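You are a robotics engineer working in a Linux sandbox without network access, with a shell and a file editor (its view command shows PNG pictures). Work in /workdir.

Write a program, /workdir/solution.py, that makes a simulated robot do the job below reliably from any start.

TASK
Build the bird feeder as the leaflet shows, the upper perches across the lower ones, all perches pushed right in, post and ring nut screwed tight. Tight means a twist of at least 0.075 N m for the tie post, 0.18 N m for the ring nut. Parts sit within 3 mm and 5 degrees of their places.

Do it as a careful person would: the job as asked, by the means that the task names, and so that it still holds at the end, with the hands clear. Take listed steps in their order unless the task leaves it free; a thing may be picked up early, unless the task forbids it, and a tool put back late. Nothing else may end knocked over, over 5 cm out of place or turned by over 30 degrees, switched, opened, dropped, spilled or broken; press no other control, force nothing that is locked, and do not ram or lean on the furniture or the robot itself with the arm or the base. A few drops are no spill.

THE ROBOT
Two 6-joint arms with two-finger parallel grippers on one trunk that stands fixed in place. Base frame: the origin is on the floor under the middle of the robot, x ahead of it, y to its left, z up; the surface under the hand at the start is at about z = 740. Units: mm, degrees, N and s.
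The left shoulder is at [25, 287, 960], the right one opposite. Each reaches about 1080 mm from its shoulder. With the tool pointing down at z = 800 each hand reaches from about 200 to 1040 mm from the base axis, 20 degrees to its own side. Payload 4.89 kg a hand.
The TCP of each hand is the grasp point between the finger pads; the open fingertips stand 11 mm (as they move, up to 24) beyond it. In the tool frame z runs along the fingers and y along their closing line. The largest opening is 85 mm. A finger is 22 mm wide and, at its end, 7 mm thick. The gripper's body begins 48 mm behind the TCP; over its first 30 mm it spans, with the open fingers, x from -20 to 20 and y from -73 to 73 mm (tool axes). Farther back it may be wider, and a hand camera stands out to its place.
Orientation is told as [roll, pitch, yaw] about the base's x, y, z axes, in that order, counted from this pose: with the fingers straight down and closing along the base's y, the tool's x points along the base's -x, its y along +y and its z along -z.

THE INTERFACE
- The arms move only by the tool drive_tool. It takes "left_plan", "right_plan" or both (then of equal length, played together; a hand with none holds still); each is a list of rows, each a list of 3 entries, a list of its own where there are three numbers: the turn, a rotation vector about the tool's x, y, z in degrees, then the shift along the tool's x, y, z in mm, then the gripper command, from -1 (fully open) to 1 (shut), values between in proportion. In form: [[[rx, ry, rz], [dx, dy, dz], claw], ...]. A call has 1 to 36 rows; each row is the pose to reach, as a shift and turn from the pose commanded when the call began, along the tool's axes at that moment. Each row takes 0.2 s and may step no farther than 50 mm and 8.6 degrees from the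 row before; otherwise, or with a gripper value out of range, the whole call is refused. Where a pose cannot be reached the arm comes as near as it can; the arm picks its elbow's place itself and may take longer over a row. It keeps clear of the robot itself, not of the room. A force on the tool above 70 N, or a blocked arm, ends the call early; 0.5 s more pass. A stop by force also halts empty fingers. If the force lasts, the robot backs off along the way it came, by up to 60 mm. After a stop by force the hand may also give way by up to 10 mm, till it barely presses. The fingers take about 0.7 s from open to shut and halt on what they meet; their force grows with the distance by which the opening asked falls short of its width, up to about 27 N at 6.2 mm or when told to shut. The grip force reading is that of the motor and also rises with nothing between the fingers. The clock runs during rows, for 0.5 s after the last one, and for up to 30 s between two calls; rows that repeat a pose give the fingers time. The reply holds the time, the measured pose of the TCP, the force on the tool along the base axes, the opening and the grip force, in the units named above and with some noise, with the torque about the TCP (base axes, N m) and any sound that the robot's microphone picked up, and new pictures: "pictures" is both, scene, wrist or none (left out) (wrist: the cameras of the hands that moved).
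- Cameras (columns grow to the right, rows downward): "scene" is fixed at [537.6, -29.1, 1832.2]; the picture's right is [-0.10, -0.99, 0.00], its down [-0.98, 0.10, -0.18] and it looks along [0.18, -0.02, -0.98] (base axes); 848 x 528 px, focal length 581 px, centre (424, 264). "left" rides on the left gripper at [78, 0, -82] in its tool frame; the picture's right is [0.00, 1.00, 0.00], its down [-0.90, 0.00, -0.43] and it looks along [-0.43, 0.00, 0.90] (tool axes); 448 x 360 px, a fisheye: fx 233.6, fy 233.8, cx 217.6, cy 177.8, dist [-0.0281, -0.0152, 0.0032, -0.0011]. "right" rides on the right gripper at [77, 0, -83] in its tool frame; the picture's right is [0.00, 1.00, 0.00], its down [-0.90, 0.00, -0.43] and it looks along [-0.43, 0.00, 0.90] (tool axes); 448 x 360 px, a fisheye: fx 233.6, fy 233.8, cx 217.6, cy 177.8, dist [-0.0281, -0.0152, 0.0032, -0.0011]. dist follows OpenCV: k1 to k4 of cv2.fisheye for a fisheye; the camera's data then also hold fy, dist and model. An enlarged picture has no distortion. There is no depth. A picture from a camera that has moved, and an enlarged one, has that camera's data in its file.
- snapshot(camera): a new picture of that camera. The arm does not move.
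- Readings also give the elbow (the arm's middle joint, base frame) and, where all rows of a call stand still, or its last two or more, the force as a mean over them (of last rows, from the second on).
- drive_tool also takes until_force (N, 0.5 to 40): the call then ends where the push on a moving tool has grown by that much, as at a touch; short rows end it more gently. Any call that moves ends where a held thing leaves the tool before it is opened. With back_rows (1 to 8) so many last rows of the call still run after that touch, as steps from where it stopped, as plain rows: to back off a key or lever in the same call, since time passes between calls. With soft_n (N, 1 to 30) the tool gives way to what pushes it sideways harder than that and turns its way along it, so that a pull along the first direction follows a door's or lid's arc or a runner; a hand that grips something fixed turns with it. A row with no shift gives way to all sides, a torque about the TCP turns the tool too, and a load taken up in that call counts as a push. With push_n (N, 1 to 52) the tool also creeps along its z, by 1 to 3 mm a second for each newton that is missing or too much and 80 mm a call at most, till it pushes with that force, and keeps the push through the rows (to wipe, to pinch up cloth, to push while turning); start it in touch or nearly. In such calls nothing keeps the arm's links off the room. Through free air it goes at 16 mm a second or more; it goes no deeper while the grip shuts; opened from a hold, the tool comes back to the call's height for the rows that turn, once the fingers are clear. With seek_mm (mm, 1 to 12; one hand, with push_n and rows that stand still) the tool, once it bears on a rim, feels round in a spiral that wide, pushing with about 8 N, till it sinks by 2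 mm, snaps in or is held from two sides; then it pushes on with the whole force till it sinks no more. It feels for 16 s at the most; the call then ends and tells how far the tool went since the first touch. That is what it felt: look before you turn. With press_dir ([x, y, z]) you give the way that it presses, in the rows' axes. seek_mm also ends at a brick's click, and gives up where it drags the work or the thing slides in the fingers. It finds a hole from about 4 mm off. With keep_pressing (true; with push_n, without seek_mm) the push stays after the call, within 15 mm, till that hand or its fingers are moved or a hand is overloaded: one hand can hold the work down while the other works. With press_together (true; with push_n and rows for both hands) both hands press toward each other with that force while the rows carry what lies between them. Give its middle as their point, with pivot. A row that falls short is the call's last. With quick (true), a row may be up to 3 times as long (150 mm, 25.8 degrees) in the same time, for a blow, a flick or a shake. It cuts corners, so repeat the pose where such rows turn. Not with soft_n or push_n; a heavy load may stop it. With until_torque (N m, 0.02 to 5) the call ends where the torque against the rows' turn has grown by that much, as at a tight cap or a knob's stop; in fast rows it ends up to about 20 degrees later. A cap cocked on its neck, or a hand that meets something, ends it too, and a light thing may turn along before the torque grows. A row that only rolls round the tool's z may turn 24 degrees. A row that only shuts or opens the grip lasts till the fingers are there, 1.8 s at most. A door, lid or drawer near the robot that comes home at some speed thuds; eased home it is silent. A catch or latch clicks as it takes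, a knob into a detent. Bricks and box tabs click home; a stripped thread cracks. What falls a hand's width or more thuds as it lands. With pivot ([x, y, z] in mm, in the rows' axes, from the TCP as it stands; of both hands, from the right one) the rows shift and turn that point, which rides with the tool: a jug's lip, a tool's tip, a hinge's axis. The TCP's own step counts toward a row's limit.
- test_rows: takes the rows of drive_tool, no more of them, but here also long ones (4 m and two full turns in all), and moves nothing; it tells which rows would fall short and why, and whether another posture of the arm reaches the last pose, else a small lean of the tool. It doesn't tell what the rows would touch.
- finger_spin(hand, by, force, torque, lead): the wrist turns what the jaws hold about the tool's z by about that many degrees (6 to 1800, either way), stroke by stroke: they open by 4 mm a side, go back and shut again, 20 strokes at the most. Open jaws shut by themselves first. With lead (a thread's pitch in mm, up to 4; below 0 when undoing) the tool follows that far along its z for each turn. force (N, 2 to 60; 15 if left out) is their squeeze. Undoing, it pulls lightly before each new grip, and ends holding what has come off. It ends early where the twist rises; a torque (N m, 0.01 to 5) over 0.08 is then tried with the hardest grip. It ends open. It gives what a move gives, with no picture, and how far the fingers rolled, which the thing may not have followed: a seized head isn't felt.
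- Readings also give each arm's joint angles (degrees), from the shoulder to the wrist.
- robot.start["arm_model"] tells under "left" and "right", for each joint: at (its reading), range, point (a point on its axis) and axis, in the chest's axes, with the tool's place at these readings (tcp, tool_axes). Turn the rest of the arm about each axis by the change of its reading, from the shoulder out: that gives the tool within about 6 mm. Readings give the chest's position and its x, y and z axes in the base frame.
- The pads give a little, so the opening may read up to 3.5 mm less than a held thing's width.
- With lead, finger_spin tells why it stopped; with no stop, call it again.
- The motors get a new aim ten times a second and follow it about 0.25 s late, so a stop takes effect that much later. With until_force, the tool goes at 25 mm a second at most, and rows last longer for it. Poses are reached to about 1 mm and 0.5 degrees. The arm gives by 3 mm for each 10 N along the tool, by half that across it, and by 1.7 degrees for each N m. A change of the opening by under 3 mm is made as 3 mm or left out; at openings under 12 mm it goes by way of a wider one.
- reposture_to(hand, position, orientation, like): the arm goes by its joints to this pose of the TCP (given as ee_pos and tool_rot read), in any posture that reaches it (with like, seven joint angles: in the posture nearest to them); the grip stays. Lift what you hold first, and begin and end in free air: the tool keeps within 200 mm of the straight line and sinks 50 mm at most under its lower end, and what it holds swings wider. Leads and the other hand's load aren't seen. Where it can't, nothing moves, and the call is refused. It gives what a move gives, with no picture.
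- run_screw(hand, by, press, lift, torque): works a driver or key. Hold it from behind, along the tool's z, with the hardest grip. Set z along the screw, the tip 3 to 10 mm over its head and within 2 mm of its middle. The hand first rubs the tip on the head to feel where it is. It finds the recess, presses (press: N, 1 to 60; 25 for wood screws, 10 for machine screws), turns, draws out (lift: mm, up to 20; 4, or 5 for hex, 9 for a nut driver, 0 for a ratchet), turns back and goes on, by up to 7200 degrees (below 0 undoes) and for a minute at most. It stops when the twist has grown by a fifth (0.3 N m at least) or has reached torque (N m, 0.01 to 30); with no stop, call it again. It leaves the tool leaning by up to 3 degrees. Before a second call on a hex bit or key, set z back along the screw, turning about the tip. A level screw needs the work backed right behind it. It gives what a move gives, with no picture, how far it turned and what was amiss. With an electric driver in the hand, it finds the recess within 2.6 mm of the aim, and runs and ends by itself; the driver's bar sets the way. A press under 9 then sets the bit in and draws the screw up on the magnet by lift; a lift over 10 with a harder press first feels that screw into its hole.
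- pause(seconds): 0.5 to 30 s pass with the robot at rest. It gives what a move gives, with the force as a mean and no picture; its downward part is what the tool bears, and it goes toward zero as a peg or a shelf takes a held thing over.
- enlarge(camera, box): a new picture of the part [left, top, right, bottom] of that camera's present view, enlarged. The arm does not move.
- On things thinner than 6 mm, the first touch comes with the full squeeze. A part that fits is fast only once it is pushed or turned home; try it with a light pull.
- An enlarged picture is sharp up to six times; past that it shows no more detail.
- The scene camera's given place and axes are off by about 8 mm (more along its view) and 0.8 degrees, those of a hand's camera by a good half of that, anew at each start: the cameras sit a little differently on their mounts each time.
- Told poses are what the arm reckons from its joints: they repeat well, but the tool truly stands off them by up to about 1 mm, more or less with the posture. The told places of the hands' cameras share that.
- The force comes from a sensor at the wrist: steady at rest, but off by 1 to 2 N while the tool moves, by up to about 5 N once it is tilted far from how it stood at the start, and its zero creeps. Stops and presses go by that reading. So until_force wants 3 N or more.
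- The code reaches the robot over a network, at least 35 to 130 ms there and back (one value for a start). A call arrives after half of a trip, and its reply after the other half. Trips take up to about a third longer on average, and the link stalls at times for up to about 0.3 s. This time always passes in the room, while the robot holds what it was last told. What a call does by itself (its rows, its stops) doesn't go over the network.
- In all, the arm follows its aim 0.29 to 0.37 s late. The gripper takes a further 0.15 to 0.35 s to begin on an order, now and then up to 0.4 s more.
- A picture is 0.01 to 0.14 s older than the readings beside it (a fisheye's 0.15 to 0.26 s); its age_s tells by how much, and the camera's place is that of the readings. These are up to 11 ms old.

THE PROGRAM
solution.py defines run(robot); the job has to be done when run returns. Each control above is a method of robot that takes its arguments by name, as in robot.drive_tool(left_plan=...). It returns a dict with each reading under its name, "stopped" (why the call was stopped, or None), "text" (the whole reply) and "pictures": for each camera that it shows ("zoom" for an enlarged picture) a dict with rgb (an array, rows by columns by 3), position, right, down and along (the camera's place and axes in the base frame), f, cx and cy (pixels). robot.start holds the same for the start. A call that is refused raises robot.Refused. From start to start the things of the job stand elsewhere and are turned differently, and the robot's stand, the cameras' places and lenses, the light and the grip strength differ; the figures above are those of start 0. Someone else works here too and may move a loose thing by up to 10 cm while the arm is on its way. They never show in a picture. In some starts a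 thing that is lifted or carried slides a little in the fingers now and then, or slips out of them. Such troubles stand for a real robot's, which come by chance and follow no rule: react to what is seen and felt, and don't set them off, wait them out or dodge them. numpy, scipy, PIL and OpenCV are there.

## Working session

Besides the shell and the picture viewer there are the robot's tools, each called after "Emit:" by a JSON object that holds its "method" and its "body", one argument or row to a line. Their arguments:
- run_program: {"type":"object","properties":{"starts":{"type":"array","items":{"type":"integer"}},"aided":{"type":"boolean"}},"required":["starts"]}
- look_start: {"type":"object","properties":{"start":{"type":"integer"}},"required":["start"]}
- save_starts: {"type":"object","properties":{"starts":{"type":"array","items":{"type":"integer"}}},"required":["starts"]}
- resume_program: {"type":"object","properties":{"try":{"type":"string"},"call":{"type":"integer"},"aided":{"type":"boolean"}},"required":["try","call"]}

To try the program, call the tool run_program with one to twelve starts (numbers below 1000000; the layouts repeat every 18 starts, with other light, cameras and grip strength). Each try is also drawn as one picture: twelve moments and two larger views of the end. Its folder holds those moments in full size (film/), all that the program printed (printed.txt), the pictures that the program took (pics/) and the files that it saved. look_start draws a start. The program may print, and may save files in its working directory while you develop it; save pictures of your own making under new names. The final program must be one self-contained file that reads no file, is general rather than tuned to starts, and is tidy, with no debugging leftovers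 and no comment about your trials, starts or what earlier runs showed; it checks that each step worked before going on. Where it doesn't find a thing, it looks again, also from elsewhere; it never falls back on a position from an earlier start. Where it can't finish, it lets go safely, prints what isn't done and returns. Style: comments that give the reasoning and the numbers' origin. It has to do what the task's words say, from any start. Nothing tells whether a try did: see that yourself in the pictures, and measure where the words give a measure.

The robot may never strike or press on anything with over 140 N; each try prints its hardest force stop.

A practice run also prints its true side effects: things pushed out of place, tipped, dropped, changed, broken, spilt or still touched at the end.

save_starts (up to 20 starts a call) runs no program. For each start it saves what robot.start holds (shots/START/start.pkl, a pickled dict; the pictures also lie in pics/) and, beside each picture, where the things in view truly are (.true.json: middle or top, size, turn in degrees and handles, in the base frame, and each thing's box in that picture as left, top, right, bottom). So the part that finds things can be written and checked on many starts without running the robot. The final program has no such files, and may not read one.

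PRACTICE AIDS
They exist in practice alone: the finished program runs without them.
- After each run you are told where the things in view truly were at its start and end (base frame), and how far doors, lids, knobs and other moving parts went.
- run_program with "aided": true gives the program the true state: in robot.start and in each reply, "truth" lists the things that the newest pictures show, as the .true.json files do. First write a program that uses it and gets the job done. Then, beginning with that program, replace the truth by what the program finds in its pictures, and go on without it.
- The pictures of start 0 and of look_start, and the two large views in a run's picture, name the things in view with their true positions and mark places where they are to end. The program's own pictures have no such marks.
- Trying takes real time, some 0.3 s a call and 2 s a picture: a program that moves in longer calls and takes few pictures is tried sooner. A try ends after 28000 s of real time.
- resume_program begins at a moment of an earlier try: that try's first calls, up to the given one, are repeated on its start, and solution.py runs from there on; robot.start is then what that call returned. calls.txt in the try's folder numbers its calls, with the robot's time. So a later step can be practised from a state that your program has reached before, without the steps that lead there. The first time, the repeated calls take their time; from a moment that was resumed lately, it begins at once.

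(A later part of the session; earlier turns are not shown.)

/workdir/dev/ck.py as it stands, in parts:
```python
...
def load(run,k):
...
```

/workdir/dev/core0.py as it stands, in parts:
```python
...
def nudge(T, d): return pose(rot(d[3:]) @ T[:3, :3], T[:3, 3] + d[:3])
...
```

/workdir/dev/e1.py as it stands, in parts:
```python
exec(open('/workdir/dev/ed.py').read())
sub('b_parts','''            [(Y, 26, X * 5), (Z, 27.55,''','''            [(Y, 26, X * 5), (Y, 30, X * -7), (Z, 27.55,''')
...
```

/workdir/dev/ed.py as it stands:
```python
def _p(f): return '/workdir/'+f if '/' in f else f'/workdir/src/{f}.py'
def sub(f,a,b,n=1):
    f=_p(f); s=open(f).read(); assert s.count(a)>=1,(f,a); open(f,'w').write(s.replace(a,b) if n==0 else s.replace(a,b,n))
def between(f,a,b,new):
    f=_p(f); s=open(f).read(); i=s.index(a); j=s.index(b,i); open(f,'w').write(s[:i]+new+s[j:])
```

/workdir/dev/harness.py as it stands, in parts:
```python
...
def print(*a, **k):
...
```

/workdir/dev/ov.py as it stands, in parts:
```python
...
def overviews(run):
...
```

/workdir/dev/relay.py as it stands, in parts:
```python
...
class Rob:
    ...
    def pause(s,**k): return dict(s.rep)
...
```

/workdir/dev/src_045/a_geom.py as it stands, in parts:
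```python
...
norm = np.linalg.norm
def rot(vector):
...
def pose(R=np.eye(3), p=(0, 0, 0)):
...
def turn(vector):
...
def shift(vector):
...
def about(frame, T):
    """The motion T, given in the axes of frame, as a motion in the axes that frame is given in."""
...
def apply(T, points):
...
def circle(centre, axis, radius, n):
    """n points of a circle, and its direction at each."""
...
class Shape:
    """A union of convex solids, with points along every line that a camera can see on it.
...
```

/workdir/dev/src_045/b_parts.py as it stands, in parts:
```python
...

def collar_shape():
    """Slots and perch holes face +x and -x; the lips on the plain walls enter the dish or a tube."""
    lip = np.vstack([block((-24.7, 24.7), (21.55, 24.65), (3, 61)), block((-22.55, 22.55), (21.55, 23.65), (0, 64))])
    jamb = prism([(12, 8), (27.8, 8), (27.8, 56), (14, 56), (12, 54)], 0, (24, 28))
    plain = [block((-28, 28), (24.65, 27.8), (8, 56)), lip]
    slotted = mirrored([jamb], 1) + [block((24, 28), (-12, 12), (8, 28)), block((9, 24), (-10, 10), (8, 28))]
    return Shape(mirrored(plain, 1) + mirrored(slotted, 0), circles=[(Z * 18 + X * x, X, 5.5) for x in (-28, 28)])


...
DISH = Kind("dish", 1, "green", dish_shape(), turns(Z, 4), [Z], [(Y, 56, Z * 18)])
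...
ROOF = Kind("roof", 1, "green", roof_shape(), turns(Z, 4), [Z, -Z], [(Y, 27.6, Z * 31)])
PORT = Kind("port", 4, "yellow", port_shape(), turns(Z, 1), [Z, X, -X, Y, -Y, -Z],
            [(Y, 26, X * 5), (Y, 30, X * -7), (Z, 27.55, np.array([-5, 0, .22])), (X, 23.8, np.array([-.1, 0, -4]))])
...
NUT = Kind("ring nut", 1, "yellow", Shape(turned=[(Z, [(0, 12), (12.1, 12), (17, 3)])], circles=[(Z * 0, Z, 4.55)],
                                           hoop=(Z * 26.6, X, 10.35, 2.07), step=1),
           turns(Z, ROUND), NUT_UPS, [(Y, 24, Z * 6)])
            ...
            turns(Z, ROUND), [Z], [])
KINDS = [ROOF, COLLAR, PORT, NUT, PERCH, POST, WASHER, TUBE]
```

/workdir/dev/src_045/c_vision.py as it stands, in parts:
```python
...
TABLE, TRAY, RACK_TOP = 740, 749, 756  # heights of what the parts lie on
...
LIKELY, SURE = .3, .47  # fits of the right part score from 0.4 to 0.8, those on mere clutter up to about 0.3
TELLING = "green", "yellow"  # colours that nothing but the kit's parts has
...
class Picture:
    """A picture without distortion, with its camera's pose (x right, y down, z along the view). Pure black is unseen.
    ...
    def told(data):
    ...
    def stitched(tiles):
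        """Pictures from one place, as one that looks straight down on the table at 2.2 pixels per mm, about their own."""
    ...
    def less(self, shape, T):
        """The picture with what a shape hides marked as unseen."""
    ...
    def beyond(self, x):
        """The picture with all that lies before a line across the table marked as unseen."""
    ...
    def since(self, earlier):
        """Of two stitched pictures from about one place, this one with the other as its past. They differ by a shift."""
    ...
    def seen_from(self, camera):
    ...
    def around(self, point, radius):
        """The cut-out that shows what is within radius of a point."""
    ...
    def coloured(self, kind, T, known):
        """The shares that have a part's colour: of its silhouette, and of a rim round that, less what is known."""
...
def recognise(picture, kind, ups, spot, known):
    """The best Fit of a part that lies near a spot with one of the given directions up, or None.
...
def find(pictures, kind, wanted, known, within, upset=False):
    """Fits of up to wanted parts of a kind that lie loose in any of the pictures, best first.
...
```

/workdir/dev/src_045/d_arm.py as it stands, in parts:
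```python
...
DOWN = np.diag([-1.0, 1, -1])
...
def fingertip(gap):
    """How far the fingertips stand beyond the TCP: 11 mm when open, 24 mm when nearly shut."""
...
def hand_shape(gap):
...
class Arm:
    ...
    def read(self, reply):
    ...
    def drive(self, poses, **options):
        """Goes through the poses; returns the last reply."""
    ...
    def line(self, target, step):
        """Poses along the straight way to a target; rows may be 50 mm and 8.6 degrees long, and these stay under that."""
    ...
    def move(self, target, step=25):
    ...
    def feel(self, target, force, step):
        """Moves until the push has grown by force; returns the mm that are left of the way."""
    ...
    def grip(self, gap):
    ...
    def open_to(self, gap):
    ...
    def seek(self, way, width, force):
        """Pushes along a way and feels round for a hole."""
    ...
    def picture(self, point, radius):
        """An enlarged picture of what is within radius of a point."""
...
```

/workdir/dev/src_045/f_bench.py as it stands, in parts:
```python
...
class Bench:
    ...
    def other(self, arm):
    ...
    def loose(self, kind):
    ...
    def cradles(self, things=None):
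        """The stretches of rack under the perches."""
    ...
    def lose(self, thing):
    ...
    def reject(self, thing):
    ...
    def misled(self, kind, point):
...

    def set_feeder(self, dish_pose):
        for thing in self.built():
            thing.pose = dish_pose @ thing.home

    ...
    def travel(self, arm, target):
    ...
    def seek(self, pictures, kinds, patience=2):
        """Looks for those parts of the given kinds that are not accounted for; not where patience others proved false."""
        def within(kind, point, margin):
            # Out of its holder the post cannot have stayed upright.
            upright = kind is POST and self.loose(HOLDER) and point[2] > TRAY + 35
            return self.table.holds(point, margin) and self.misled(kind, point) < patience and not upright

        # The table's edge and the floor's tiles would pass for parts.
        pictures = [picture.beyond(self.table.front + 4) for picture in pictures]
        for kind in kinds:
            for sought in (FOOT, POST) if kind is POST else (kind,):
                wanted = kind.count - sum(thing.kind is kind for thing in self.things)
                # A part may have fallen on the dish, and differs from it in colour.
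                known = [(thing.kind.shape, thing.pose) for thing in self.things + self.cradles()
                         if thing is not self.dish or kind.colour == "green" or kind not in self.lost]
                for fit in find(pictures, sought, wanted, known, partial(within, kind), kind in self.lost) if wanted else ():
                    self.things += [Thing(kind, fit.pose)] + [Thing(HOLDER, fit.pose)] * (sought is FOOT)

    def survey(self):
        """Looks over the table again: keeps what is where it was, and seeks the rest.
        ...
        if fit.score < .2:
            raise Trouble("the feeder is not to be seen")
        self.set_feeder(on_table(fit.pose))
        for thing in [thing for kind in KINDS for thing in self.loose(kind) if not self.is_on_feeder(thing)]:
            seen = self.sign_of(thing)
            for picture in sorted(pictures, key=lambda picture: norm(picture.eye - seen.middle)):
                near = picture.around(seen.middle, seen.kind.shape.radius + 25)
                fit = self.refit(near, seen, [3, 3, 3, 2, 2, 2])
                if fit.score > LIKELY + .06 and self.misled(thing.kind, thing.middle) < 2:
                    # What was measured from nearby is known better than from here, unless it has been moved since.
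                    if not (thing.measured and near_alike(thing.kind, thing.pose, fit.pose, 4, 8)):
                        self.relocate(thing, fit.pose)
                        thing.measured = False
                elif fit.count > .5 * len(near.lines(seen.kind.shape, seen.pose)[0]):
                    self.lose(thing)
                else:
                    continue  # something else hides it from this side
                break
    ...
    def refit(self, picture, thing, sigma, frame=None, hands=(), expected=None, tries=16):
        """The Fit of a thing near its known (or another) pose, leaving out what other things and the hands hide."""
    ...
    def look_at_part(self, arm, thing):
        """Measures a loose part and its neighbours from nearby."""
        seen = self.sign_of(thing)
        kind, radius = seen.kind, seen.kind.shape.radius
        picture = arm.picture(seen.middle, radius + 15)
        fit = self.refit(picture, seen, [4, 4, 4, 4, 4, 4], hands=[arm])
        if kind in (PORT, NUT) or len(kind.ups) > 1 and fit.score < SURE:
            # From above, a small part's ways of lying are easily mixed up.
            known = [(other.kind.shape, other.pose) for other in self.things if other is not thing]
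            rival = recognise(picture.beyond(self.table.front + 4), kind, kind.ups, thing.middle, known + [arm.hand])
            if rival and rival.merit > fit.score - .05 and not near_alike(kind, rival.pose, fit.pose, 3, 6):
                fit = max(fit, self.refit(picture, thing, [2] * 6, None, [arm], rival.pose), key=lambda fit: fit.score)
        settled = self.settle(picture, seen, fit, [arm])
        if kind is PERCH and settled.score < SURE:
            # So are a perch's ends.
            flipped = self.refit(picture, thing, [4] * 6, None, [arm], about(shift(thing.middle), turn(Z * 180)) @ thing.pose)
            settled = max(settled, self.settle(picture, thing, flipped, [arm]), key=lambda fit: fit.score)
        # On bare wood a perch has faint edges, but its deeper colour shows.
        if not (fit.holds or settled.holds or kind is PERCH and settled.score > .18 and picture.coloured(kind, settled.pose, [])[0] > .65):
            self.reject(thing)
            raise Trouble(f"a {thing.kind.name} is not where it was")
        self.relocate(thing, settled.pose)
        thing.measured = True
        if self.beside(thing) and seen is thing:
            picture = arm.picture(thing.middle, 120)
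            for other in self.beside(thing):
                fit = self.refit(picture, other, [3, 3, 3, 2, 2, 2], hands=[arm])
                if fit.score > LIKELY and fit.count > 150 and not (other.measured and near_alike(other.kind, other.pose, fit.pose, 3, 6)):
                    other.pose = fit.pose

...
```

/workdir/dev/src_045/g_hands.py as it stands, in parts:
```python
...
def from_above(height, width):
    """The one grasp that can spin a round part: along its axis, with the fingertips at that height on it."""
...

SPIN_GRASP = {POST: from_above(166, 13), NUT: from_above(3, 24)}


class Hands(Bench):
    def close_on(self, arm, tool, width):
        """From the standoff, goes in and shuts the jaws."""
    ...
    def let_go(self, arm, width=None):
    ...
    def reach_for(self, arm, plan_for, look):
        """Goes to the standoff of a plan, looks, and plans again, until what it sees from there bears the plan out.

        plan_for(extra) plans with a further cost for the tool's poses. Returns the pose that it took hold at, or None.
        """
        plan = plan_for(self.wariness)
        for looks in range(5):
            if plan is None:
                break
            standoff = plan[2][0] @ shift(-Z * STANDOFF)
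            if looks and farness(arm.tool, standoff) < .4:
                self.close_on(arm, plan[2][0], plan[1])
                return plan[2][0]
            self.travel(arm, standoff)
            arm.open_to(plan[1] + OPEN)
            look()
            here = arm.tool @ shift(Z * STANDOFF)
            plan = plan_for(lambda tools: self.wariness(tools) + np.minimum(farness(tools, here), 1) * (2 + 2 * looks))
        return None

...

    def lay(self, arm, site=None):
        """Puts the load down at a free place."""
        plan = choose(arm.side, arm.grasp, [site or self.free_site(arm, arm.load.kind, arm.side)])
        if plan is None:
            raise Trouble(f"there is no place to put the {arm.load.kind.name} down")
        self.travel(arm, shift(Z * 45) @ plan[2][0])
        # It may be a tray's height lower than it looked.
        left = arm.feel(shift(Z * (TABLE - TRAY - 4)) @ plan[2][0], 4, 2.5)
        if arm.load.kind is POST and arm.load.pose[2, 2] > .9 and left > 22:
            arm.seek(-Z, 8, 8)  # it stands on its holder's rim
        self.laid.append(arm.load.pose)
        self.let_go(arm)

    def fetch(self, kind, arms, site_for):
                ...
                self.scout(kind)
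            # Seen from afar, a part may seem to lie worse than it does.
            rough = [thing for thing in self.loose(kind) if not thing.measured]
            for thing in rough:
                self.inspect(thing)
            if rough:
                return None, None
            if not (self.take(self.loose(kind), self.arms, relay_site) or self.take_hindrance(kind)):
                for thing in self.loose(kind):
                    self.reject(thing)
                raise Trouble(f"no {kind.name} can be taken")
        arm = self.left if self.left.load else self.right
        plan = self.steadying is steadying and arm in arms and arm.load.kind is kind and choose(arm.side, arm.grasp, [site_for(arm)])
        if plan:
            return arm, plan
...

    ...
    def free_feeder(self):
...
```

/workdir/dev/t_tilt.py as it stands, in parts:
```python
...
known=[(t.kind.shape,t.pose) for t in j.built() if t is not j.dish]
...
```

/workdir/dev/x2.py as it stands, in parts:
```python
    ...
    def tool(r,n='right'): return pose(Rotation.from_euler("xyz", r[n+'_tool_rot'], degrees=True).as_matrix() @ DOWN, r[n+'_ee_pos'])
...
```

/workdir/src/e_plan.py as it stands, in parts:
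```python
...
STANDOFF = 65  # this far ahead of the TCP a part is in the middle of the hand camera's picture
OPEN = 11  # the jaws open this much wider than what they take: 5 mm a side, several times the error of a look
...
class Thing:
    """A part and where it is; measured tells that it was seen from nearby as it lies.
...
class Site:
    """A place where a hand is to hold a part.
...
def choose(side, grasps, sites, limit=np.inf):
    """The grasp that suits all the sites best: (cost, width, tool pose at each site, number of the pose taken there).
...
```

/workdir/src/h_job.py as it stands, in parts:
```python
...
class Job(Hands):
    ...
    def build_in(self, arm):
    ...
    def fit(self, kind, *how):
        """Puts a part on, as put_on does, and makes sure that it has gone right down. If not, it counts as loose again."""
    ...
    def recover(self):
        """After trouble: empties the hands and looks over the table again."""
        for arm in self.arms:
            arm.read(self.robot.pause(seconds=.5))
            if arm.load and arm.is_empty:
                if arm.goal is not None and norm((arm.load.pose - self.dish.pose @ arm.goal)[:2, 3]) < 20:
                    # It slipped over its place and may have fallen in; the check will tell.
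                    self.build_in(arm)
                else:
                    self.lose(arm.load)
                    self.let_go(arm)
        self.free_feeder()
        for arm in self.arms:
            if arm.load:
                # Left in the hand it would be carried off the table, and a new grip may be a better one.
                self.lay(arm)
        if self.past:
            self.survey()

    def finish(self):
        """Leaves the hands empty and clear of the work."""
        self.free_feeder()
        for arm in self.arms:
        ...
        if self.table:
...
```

```bash
cd /workdir && python3 - <<'E'
exec(open('/workdir/dev/ed.py').read())
# the dish less its floor
sub('b_parts','''def collar_shape():''','''def collar_shape():''')
sub('b_parts','''KINDS = [ROOF,''','''DISH_WALLS = Shape(DISH.shape.solids[:8], step=8)  # the rim and the socket, between which a part may have fallen
KINDS = [ROOF,''')
sub('f_bench','''    def set_feeder(self, dish_pose):''','''    def known(self, kind, but=None):
        """(shape, pose) of what is accounted for when a kind is sought. One that was lost may show on the dish's floor."""
        dish = DISH_WALLS if kind in self.lost and kind.colour != DISH.colour else DISH.shape
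        return [(dish if thing is self.dish else thing.kind.shape, thing.pose) for thing in self.things + self.cradles()
                if thing is not but]

    def set_feeder(self, dish_pose):''')
between('f_bench','''                # A part may have fallen on the dish, and differs from it in colour.''','''                    self.things += [Thing(kind, fit.pose)]''',
'''                for fit in find(pictures, sought, wanted, self.known(kind), partial(within, kind), kind in self.lost) if wanted else ():
''')
sub('f_bench','''            known = [(other.kind.shape, other.pose) for other in self.things if other is not thing]
            rival = recognise(picture.beyond(self.table.front + 4), kind, kind.ups, thing.middle, known + [arm.hand])
''','''            rival = recognise(picture.beyond(self.table.front + 4), kind, kind.ups, thing.middle, self.known(kind, thing) + [arm.hand])
''')
sub('f_bench','''                if fit.score > LIKELY + .06 and self.misled(thing.kind, thing.middle) < 2:
''','''                coloured = thing.kind.colour in TELLING and near.coloured(thing.kind, fit.pose, [])[0] > .3
                if (fit.holds and coloured or fit.score > LIKELY + .06) and self.misled(thing.kind, thing.middle) < 2:
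''')
between('h_job','''        """After trouble: empties the hands and looks over the table again."""''','''    def finish(self):''','''        """After trouble: empties the hands and looks over the table again."""
        slipped_in = False
        for arm in self.arms:
            arm.read(self.robot.pause(seconds=.5))
            if arm.load and arm.is_empty:
                # If it slipped over its place it may have fallen in, which the check has to tell first.
                slipped_in = arm.goal is not None and norm((arm.load.pose - self.dish.pose @ arm.goal)[:2, 3]) < 20
                if slipped_in:
                    self.build_in(arm)
                else:
                    self.lose(arm.load)
                    self.let_go(arm)
        self.free_feeder()
        for arm in self.arms:
            if arm.load:
                # Left in the hand it would be carried off the table, and a new grip may be a better one.
                self.lay(arm)
        if self.past and not slipped_in:
            self.survey()

''')
sub('g_hands','''NUT: from_above(3, 24)}
''','''NUT: from_above(3, 24)}
# The tool's poses, leaning every way, that have the shut fingertips on the origin.
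POKES = np.array([turn(Z * yaw) @ turn(Y * tilt) @ pose(DOWN) @ turn(Z * roll) @ shift(-Z * fingertip(0))
                  for yaw in range(0, 360, 30) for tilt in (10, 30, 50) for roll in range(0, 360, 90)])
''')
sub('g_hands','''            self.travel(arm, standoff)
            arm.open_to(plan[1] + OPEN)
''','''            arm.open_to(min(arm.gap, plan[1] + OPEN))
            self.travel(arm, standoff)
            arm.open_to(plan[1] + OPEN)
''')
sub('g_hands','''    def lay(self, arm, site=None):''','''    def nudge(self, thing):
        """Drags a part that no grasp gets at 30 mm into the open, with the shut fingertips resting on it."""
        cloud, middle = thing.cloud, thing.middle
        top = cloud[cloud[:, 2] > cloud[:, 2].max() - 4].mean(0)
        for arm in sorted(self.arms, key=lambda arm: arm.side * (self.dish.middle - middle)[1]):
            room = self.room(arm, [thing])
            tall = cKDTree(room.points[room.points[:, 2] > middle[2], :2])
            way = max(circle(0, Z, 30, 12)[0], key=lambda way: min(tall.query((middle + way)[:2])[0], (middle + way)[0] - self.table.front))
            site = Site([shift(top)], [shift(way * share) for share in (0, .5, 1)], room, TABLE)
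            plan = choose(arm.side, (POKES, *np.zeros((2, len(POKES)))), [site])
            if plan:
                arm.grip(0)
                self.travel(arm, plan[2][0] @ shift(-Z * STANDOFF))
                if arm.feel(plan[2][0] @ shift(Z * 6), 4, 3) < 20:
                    arm.drive(arm.line(shift(way) @ arm.tool, 3), push_n=5, press_dir=(-arm.tool[2, :3]).tolist())
                arm.move(arm.tool @ shift(-Z * STANDOFF), 12)
                return

    def lay(self, arm, site=None):''')
sub('g_hands','''                for thing in self.loose(kind):
                    self.reject(thing)
''','''                for thing in self.loose(kind)[:1]:
                    self.nudge(thing)
                for thing in self.loose(kind):
                    self.reject(thing)
''')
E
cd dev && cat > t_tilt4.py <<'E'
exec(open('t_tilt.py').read().split("ims=[]")[0])
from ov import overviews,stitch
port=j.loose(PORT)[0]; j.lose(port)
print('walls',len(DISH_WALLS.solids),DISH_WALLS.radius)
for p in P:
    f=recognise(p,PORT,PORT.ups,np.array([753,38,762.]),j.known(PORT))
    print(f and (round(f.merit,2),apply(f.pose,PORT.shape.middle),f.pose[2,:3]))
G=overviews(run); print(len(G))
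base=list(j.things)
for k in range(4,len(G)-1,2):
    pics=[]
    for g,arm in zip(G[k:k+2],j.arms):
        d=g[0][0]; R=rot(-Y*8)@DOWN; tool=pose(R,np.array(d['position'])-R@arm.camera[:3,3])
        tiles=[Picture.told({**d,'rgb':cv2.imread(f[:-4]+'png')[:,:,::-1].copy()}) for d,f in g]
        pics.append(Picture.stitched([t.seen_from(about(tool,arm.mount)@t.camera) for t in tiles]).less(hand_shape(85),tool))
    nut=j.loose(NUT)[0]; near=pics[1].around(nut.middle,45); fit=j.refit(near,nut,[3,3,3,2,2,2]); print('nut',round(fit.score,2),near.coloured(NUT,fit.pose,[])[0])
    same=norm(pics[0].eye-j.past[0].eye)<10
    for name,ps in [('since',[p.since(e) for p,e in zip(pics,j.past)])]*int(same)+[('plain',pics)]:
        j.things=list(base); t0=time.time(); j.seek(ps,[PORT]); print(k,pics[0].eye.round(),name,[(t.middle,t.pose[2,:3]) for t in j.loose(PORT)],round(time.time()-t0))
    j.things=list(base)
E
timeout 550 python3 t_tilt4.py
```

```text
walls 8 94.75236144814546
(np.float64(0.29), array([769.52, 115.68, 773.95]), array([-0.43,  0.9 ,  0.05]))
(np.float64(0.23), array([771.16,  47.53, 760.47]), array([-1.  , -0.07,  0.05]))
(np.float64(0.35), array([760.67,  39.91, 761.94]), array([ 0.43,  0.85, -0.29]))
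22
nut 0.45 0.513235294117647
4 [ 749.  148. 1234.] plain [(array([728.61, 229.45, 762.89]), array([0.03, 0.  , 1.  ]))] 1
nut 0.29 0.4324786324786325
6 [ 664.  238. 1234.] since [] 4
6 [ 664.  238. 1234.] plain [] 4
nut 0.21 0.4586943963027152
8 [ 750.  148. 1233.] plain [(array([751.34,  38.24, 763.31]), array([-0.49, -0.01,  0.87]))] 15
nut 0.32 0.4283667621776504
10 [ 663.  236. 1234.] since [] 4
10 [ 663.  236. 1234.] plain [] 4
nut 0.22 0.47617583768828775
12 [ 750.  236. 1234.] plain [(array([773.05,  44.81, 761.49]), array([-0.06, -0.94,  0.35]))] 9
nut 0.33 0.4180515759312321
14 [ 663.  237. 1234.] since [(array([765.13,  34.41, 759.82]), array([ 0.95, -0.23, -0.22]))] 6
14 [ 663.  237. 1234.] plain [(array([751.68,  36.88, 760.46]), array([-0.49, -0.01,  0.87]))] 8
nut 0.27 0.4613500272182907
16 [ 679.  147. 1234.] plain [(array([772.13,  36.47, 760.7 ]), array([-0.2 ,  0.96, -0.19]))] 6
nut 0.31 0.42215827338129497
18 [ 662.  237. 1233.] since [] 4
18 [ 662.  237. 1233.] plain [] 4
nut 0.15 0.21754874651810585
20 [ 747.  146. 1235.] plain [(array([773.72,  45.47, 760.5 ]), array([-0.04,  0.96,  0.27]))] 20
```

```bash
cd /workdir; ls; wc -l src/*.py; cat build.py | head -80; ls runs | tail -15
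```

```text
build.py
data
dev
lg
pics
runs
shots
solution.py
src
start0
tab.py
   211 src/a_geom.py
    86 src/b_parts.py
   499 src/c_vision.py
   220 src/d_arm.py
   305 src/e_plan.py
   390 src/f_bench.py
   288 src/g_hands.py
   401 src/h_job.py
    10 src/i_run.py
  2410 total
"""build.py            -> final solution.py
   build.py dev [RUN STEP] [last=N] [keep] [noretry] [extra=file] -> with the harness"""
import sys,glob,pickle
a=sys.argv[1:]
src='\n\n'.join(open(f).read().rstrip('\n')+'\n' for f in sorted(glob.glob('/workdir/src/[a-z]_*.py')))
if a and a[0]=='dev':
    opt=dict(x.split('=') for x in a if '=' in x); pos=[x for x in a[1:] if '=' not in x and x not in('keep','noretry')]
    res=(pos[0],int(pos[1])) if pos else None
    src+=f"\nRESUME={res!r}\nLAST={opt.get('last')}\nKEEP={'keep' in a}\nROUNDS={opt.get('rounds',14)}\ndef EXTRA(job): pass\n"+open('/workdir/dev/harness.py').read()
    if 'extra' in opt: src+='\n'+open(opt['extra']).read()
    if res: print('resume',res[0],'call',pickle.load(open(f'/workdir/runs/{res[0]}/ck{res[1]}.pkl','rb'))[1])
compile(src,'s','exec'); open('/workdir/solution.py','w').write(src)
043_start203
043_start204
043_start205
044_start206
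044_start207
044_start208
044_start209
044_start210
044_start211
045_start212
045_start213
045_start214
045_start215
045_start216
045_start217
```

```bash
cd /workdir; diff -r dev/src_045 src | head -300; cat dev/t_tilt4.py
```

```text
diff -r dev/src_045/b_parts.py src/b_parts.py
82a83
> DISH_WALLS = Shape(DISH.shape.solids[:8], step=8)  # the rim and the socket, between which a part may have fallen
diff -r dev/src_045/e_plan.py src/e_plan.py
221a222
>     highest = max(*ends[:, 2, 3], TRANSIT + 50) + 60 + 15 * (25 - margin) if arm.load else np.inf
237c238
<         return np.array([least - margin, points[:, 2].min() - TRANSIT, tool[0, 3] - nearest])
---
>         return np.array([least - margin, points[:, 2].min() - TRANSIT, min(tool[0, 3] - nearest, highest - tool[2, 3])])
265c266
<     nodes = np.vstack([q_ends, joints_for(side, np.array(vias))])
---
>     nodes = np.vstack([q_ends, joints_for(side, np.array([T for T in vias if T[2, 3] < highest]))])
diff -r dev/src_045/f_bench.py src/f_bench.py
89a90,95
>     def known(self, kind, but=None):
>         """(shape, pose) of what is accounted for when a kind is sought. One that was lost may show on the dish's floor."""
>         dish = DISH_WALLS if kind in self.lost and kind.colour != DISH.colour else DISH.shape
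>         return [(dish if thing is self.dish else thing.kind.shape, thing.pose) for thing in self.things + self.cradles()
>                 if thing is not but]
> 
167,170c173
<                 # A part may have fallen on the dish, and differs from it in colour.
<                 known = [(thing.kind.shape, thing.pose) for thing in self.things + self.cradles()
<                          if thing is not self.dish or kind.colour == "green" or kind not in self.lost]
<                 for fit in find(pictures, sought, wanted, known, partial(within, kind), kind in self.lost) if wanted else ():
---
>                 for fit in find(pictures, sought, wanted, self.known(kind), partial(within, kind), kind in self.lost) if wanted else ():
195c198,199
<                 if fit.score > LIKELY + .06 and self.misled(thing.kind, thing.middle) < 2:
---
>                 coloured = thing.kind.colour in TELLING and near.coloured(thing.kind, fit.pose, [])[0] > .3
>                 if (fit.holds and coloured or fit.score > LIKELY + .06) and self.misled(thing.kind, thing.middle) < 2:
324,325c328
<             known = [(other.kind.shape, other.pose) for other in self.things if other is not thing]
<             rival = recognise(picture.beyond(self.table.front + 4), kind, kind.ups, thing.middle, known + [arm.hand])
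---
>             rival = recognise(picture.beyond(self.table.front + 4), kind, kind.ups, thing.middle, self.known(kind, thing) + [arm.hand])
diff -r dev/src_045/g_hands.py src/g_hands.py
9a10,12
> # The tool's poses, leaning every way, that have the shut fingertips on the origin.
> POKES = np.array([turn(Z * yaw) @ turn(Y * tilt) @ pose(DOWN) @ turn(Z * roll) @ shift(-Z * fingertip(0))
>                   for yaw in range(0, 360, 30) for tilt in (10, 30, 50) for roll in range(0, 360, 90)])
53a57
>             arm.open_to(min(arm.gap, plan[1] + OPEN))
150a155,172
>     def nudge(self, thing):
>         """Drags a part that no grasp gets at 30 mm into the open, with the shut fingertips resting on it."""
>         cloud, middle = thing.cloud, thing.middle
>         top = cloud[cloud[:, 2] > cloud[:, 2].max() - 4].mean(0)
>         for arm in sorted(self.arms, key=lambda arm: arm.side * (self.dish.middle - middle)[1]):
>             room = self.room(arm, [thing])
>             tall = cKDTree(room.points[room.points[:, 2] > middle[2], :2])
>             way = max(circle(0, Z, 30, 12)[0], key=lambda way: min(tall.query((middle + way)[:2])[0], (middle + way)[0] - self.table.front))
>             site = Site([shift(top)], [shift(way * share) for share in (0, .5, 1)], room, TABLE)
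>             plan = choose(arm.side, (POKES, *np.zeros((2, len(POKES)))), [site])
>             if plan:
>                 arm.grip(0)
>                 self.travel(arm, plan[2][0] @ shift(-Z * STANDOFF))
>                 if arm.feel(plan[2][0] @ shift(Z * 6), 4, 3) < 20:
>                     arm.drive(arm.line(shift(way) @ arm.tool, 3), push_n=5, press_dir=(-arm.tool[2, :3]).tolist())
>                 arm.move(arm.tool @ shift(-Z * STANDOFF), 12)
>                 return
> 
184a207,208
>                 for thing in self.loose(kind)[:1]:
>                     self.nudge(thing)
diff -r dev/src_045/h_job.py src/h_job.py
276c276
<         """Pushes in a perch that stands out, or else a new one, while the left hand holds the collar; returns the perch."""
---
>         """Pushes in a perch that stands out, or else a new one, while the left hand holds against it; returns the perch."""
278c278,280
<         self.steady([collar], height=TABLE + home[2, 3])
---
>         # The roof bars the way to the collar. The opposite perch serves as well, as it is in line with the push.
>         opposite = [other for other in self.built(PERCH) if norm(other.home[:3, 3] - home[:3, 3] * [-1, -1, 1]) < 30]
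>         self.steady([collar] + (opposite if self.built(ROOF) else []), height=TABLE + home[2, 3])
353a356
>         slipped_in = False
357,358c360,362
<                 if arm.goal is not None and norm((arm.load.pose - self.dish.pose @ arm.goal)[:2, 3]) < 20:
<                     # It slipped over its place and may have fallen in; the check will tell.
---
>                 # If it slipped over its place it may have fallen in, which the check has to tell first.
>                 slipped_in = arm.goal is not None and norm((arm.load.pose - self.dish.pose @ arm.goal)[:2, 3]) < 20
>                 if slipped_in:
368c372
<         if self.past:
---
>         if self.past and not slipped_in:
exec(open('t_tilt.py').read().split("ims=[]")[0])
from ov import overviews,stitch
port=j.loose(PORT)[0]; j.lose(port)
print('walls',len(DISH_WALLS.solids),DISH_WALLS.radius)
for p in P:
    f=recognise(p,PORT,PORT.ups,np.array([753,38,762.]),j.known(PORT))
    print(f and (round(f.merit,2),apply(f.pose,PORT.shape.middle),f.pose[2,:3]))
G=overviews(run); print(len(G))
base=list(j.things)
for k in range(4,len(G)-1,2):
    pics=[]
    for g,arm in zip(G[k:k+2],j.arms):
        d=g[0][0]; R=rot(-Y*8)@DOWN; tool=pose(R,np.array(d['position'])-R@arm.camera[:3,3])
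        tiles=[Picture.told({**d,'rgb':cv2.imread(f[:-4]+'png')[:,:,::-1].copy()}) for d,f in g]
        pics.append(Picture.stitched([t.seen_from(about(tool,arm.mount)@t.camera) for t in tiles]).less(hand_shape(85),tool))
    nut=j.loose(NUT)[0]; near=pics[1].around(nut.middle,45); fit=j.refit(near,nut,[3,3,3,2,2,2]); print('nut',round(fit.score,2),near.coloured(NUT,fit.pose,[])[0])
    same=norm(pics[0].eye-j.past[0].eye)<10
    for name,ps in [('since',[p.since(e) for p,e in zip(pics,j.past)])]*int(same)+[('plain',pics)]:
        j.things=list(base); t0=time.time(); j.seek(ps,[PORT]); print(k,pics[0].eye.round(),name,[(t.middle,t.pose[2,:3]) for t in j.loose(PORT)],round(time.time()-t0))
    j.things=list(base)
```

```bash
cd /workdir; sed -n 60,86p src/b_parts.py; sed -n 75,215p src/f_bench.py
```

```text
            [(Y, 26, X * 5), (Y, 30, X * -7), (Z, 27.55, np.array([-5, 0, .22])), (X, 23.8, np.array([-.1, 0, -4]))])
TUBE = Kind("tube", 2, "any", Shape(four_sides([block((24.95, 28), (-28, 28), (0, 40))]), clear=True),
            turns(Z, 4), [Z, X], [(Y, 56, Z * 22)])
PERCH = Kind("perch", 4, "orange", Shape(turned=[(X, [(-37.5, 2.8), (-36, 4), (-20.7, 4), (-20.7, 6), (36, 6), (37.5, 4.7)])]),
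             turns(X, ROUND), [Z], [(Y, 12, X * 9)])
POST = Kind("post", 1, "any", Shape(turned=[(Z, [(0, 6.5), (180, 6.5), (180, 2.9), (232.5, 2.9), (234, 2)])], step=1),
            turns(Z, ROUND), [Z, X], [(Y, 13, Z * 105)])
WASHER = Kind("washer", 1, "black", Shape(turned=[(Z, [(0, 11), (9, 11)])], circles=[(Z * 9, Z, 4.9)], step=1),
              turns(Z, ROUND), [Z, X], [(Y, 22, Z * 5)])
# On its side the nut tips over onto its ring, the more the flatter that lies.
NUT_UPS = [rot(Z * roll) @ rot(Y * tip) @ X for roll, tip in ((0, 17), (22, 15), (-22, 15), (55, 5), (-55, 5), (90, 0))] + [Z]
NUT = Kind("ring nut", 1, "yellow", Shape(turned=[(Z, [(0, 12), (12.1, 12), (17, 3)])], circles=[(Z * 0, Z, 4.55)],
                                           hoop=(Z * 26.6, X, 10.35, 2.07), step=1),
           turns(Z, ROUND), NUT_UPS, [(Y, 24, Z * 6)])
LEAFLET = Kind("leaflet", 1, "white", Shape([prism([(0, 0), (2, 0), (152, 261), (150, 261)], 1, (-210, 210))], step=6),
               turns(Z, 1), [Z], [])
# What a perch and the post are presented in, each in the axes of its part.
CRADLE = Kind("rack", 0, "any", Shape([block((x - 4, x + 4), ys, zs) for x in (-12, 26) for ys, zs in (
    ((-21, 21), (-13, -6)), ((6, 9.6), (-6, -1)), ((-9.6, -6), (-6, -1)))]), [], [], [])
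HOLDER = Kind("holder", 0, "any", Shape(turned=[(Z, [(0, 15.5), (20, 15.5)])]), [], [], [])
# The post's ends hardly show, so it is found and measured by its foot, with the holder round it.
FOOT = Kind("foot", 1, "any", Shape(turned=[(Z, [(0, 15.5), (20, 15.5), (20, 6.5), (80, 6.5)])], circles=[(Z * 20, Z, 10)]),
            turns(Z, ROUND), [Z], [])
DISH_WALLS = Shape(DISH.shape.solids[:8], step=8)  # the rim and the socket, between which a part may have fallen
KINDS = [ROOF, COLLAR, PORT, NUT, PERCH, POST, WASHER, TUBE]


    def relocate(self, thing, at):
        for moved in self.holders(thing) + [thing]:
            moved.pose = at

    def lose(self, thing):
        self.lost[thing.kind] = thing.middle
        self.things = [other for other in self.things if other not in [thing] + self.holders(thing)]

    def reject(self, thing):
        self.mistaken.append((thing.kind, thing.middle))
        self.lose(thing)

    def misled(self, kind, point):
        return sum(other is kind and norm((place - point)[:2]) < 15 for other, place in self.mistaken)

    def known(self, kind, but=None):
        """(shape, pose) of what is accounted for when a kind is sought. One that was lost may show on the dish's floor."""
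        dish = DISH_WALLS if kind in self.lost and kind.colour != DISH.colour else DISH.shape
        return [(dish if thing is self.dish else thing.kind.shape, thing.pose) for thing in self.things + self.cradles()
                if thing is not but]

    def set_feeder(self, dish_pose):
        for thing in self.built():
            thing.pose = dish_pose @ thing.home

    def room(self, arm, without=(), more=()):
        """The obstacles for an arm. Unless it holds the feeder, the other arm is parked before this one moves."""
        other = self.other(arm)
        clouds = [thing.cloud for thing in self.things + self.cradles() if thing is not arm.load and thing not in without]
        clouds.append(arm_cloud(other.side, other.tool if other is self.steadying else parking(other), other.gap))
        return Room(clouds + list(more), self.table)

    def travel(self, arm, target):
        other = self.other(arm)
        if other is not self.steadying and not other.is_at(parking(other), 15):
            clouds = [arm_cloud(arm.side, arm.tool, arm.gap)]
            other.follow(route(other, parking(other), self.room(other, more=clouds)))
        if not arm.is_at(target, 2):
            arm.follow(route(arm, target, self.room(arm)))

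    # -- looking over the table

    def overviews(self, x, y):
        """A picture from each hand, held high over its half of the table with its camera at x and y, or -y.

        It begins 75 mm behind the camera. The scene camera is not used: it may look so flatly that parts hide each other.
        """
        pictures, R = [], rot(-Y * 8) @ DOWN  # leaning out, so that the fingers do not hide the far parts
        for arm in self.arms:
            eye = np.array([min(x, 755), arm.side * y, 1220])  # the arms reach no farther at this height
            tool = pose(R, eye - R @ arm.camera[:3, 3])
            if self.table:
                self.travel(arm, tool)
            else:
                arm.move(tool, 40)  # from where the hands start this is upward, above all that stands on the table
            pictures.append(arm.overview())
        return pictures

    def take_stock(self, pictures, kinds):
        self.table = Table(pictures)
        self.things = [self.dish, Thing(LEAFLET, self.table.leaflet)]
        self.seek(pictures, kinds)

    def first_look(self):
        """Finds the dish and the tall things, learns how the hands' cameras really sit, and then finds the rest."""
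        self.surveys += 1
        aside = 150 + 90 * (self.surveys % 2)  # a second attempt looks from elsewhere
        pictures = self.overviews(self.table.front + 45 if self.table else 590, aside)
        fits = find(pictures, DISH, 1, [], Table(pictures).holds)
        if not fits:
            raise Trouble("the dish is not to be seen")
        self.dish = Thing(DISH, on_table(fits[0].pose))
        self.dish.home = np.eye(4)
        self.take_stock(pictures, [POST])
        left, right = (self.calibrate(arm) for arm in self.arms)
        apart = six(inv(left) @ right)
        if norm(apart) > 4:
            raise Trouble("the two hands' cameras disagree about the dish")
        self.dish.pose = on_table(left @ motion(apart / 2))
        self.lookout = self.table.front + 45, aside
        pictures = self.overviews(*self.lookout)
        self.take_stock(pictures, KINDS)
        self.past, self.surveys = [Picture(picture.rgb, picture.camera, picture.f, picture.centre) for picture in pictures], 1
        if any(len(self.loose(kind)) < kind.count for kind in KINDS):
            self.survey()

    def seek(self, pictures, kinds, patience=2):
        """Looks for those parts of the given kinds that are not accounted for; not where patience others proved false."""
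        def within(kind, point, margin):
            # Out of its holder the post cannot have stayed upright.
            upright = kind is POST and self.loose(HOLDER) and point[2] > TRAY + 35
            return self.table.holds(point, margin) and self.misled(kind, point) < patience and not upright

        # The table's edge and the floor's tiles would pass for parts.
        pictures = [picture.beyond(self.table.front + 4) for picture in pictures]
        for kind in kinds:
            for sought in (FOOT, POST) if kind is POST else (kind,):
                wanted = kind.count - sum(thing.kind is kind for thing in self.things)
                for fit in find(pictures, sought, wanted, self.known(kind), partial(within, kind), kind in self.lost) if wanted else ():
                    self.things += [Thing(kind, fit.pose)] + [Thing(HOLDER, fit.pose)] * (sought is FOOT)

    def survey(self):
        """Looks over the table again: keeps what is where it was, and seeks the rest.

        Every other time it looks from where the first look did, so that what has come to lie somewhere since stands out.
        """
        moved = [(0, 0), (85, -90), (0, 0), (85, 0), (0, 0), (15, -90)][self.surveys % 6]
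        self.surveys += 1
        pictures = self.overviews(*np.add(self.lookout, moved))
        members = [(thing.kind.shape, thing.home) for thing in self.built() if not thing.kind.shape.clear]
        feeder, at = Kind("feeder", 1, "green", Shape(members=members), turns(Z, 1), [Z], []), self.dish.pose
        fits = [locate(picture, feeder.shape, at, shift(at[:3, 3]), [5, 5, 2, .2, .2, 8], tries=24, keep=3) for picture in pictures]
        if not any(fit.holds for fit in fits):
            fits += find(pictures, feeder, 1, [], self.table.holds)
        fit = max(fits, key=lambda fit: fit.score)
        if fit.score < .2:
            raise Trouble("the feeder is not to be seen")
        self.set_feeder(on_table(fit.pose))
        for thing in [thing for kind in KINDS for thing in self.loose(kind) if not self.is_on_feeder(thing)]:
            seen = self.sign_of(thing)
            for picture in sorted(pictures, key=lambda picture: norm(picture.eye - seen.middle)):
                near = picture.around(seen.middle, seen.kind.shape.radius + 25)
                fit = self.refit(near, seen, [3, 3, 3, 2, 2, 2])
                coloured = thing.kind.colour in TELLING and near.coloured(thing.kind, fit.pose, [])[0] > .3
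                if (fit.holds and coloured or fit.score > LIKELY + .06) and self.misled(thing.kind, thing.middle) < 2:
                    # What was measured from nearby is known better than from here, unless it has been moved since.
                    if not (thing.measured and near_alike(thing.kind, thing.pose, fit.pose, 4, 8)):
                        self.relocate(thing, fit.pose)
                        thing.measured = False
                elif fit.count > .5 * len(near.lines(seen.kind.shape, seen.pose)[0]):
                    self.lose(thing)
                else:
                    continue  # something else hides it from this side
                break
        if not any(moved):
            self.seek([picture.since(earlier) for picture, earlier in zip(pictures, self.past)], KINDS)
        self.seek(pictures, KINDS)

    def views_of(self, arm, point, distance):
        """The free and reachable tool poses that have a point in the middle of the hand camera's picture."""
        room, views = self.room(arm), []
```

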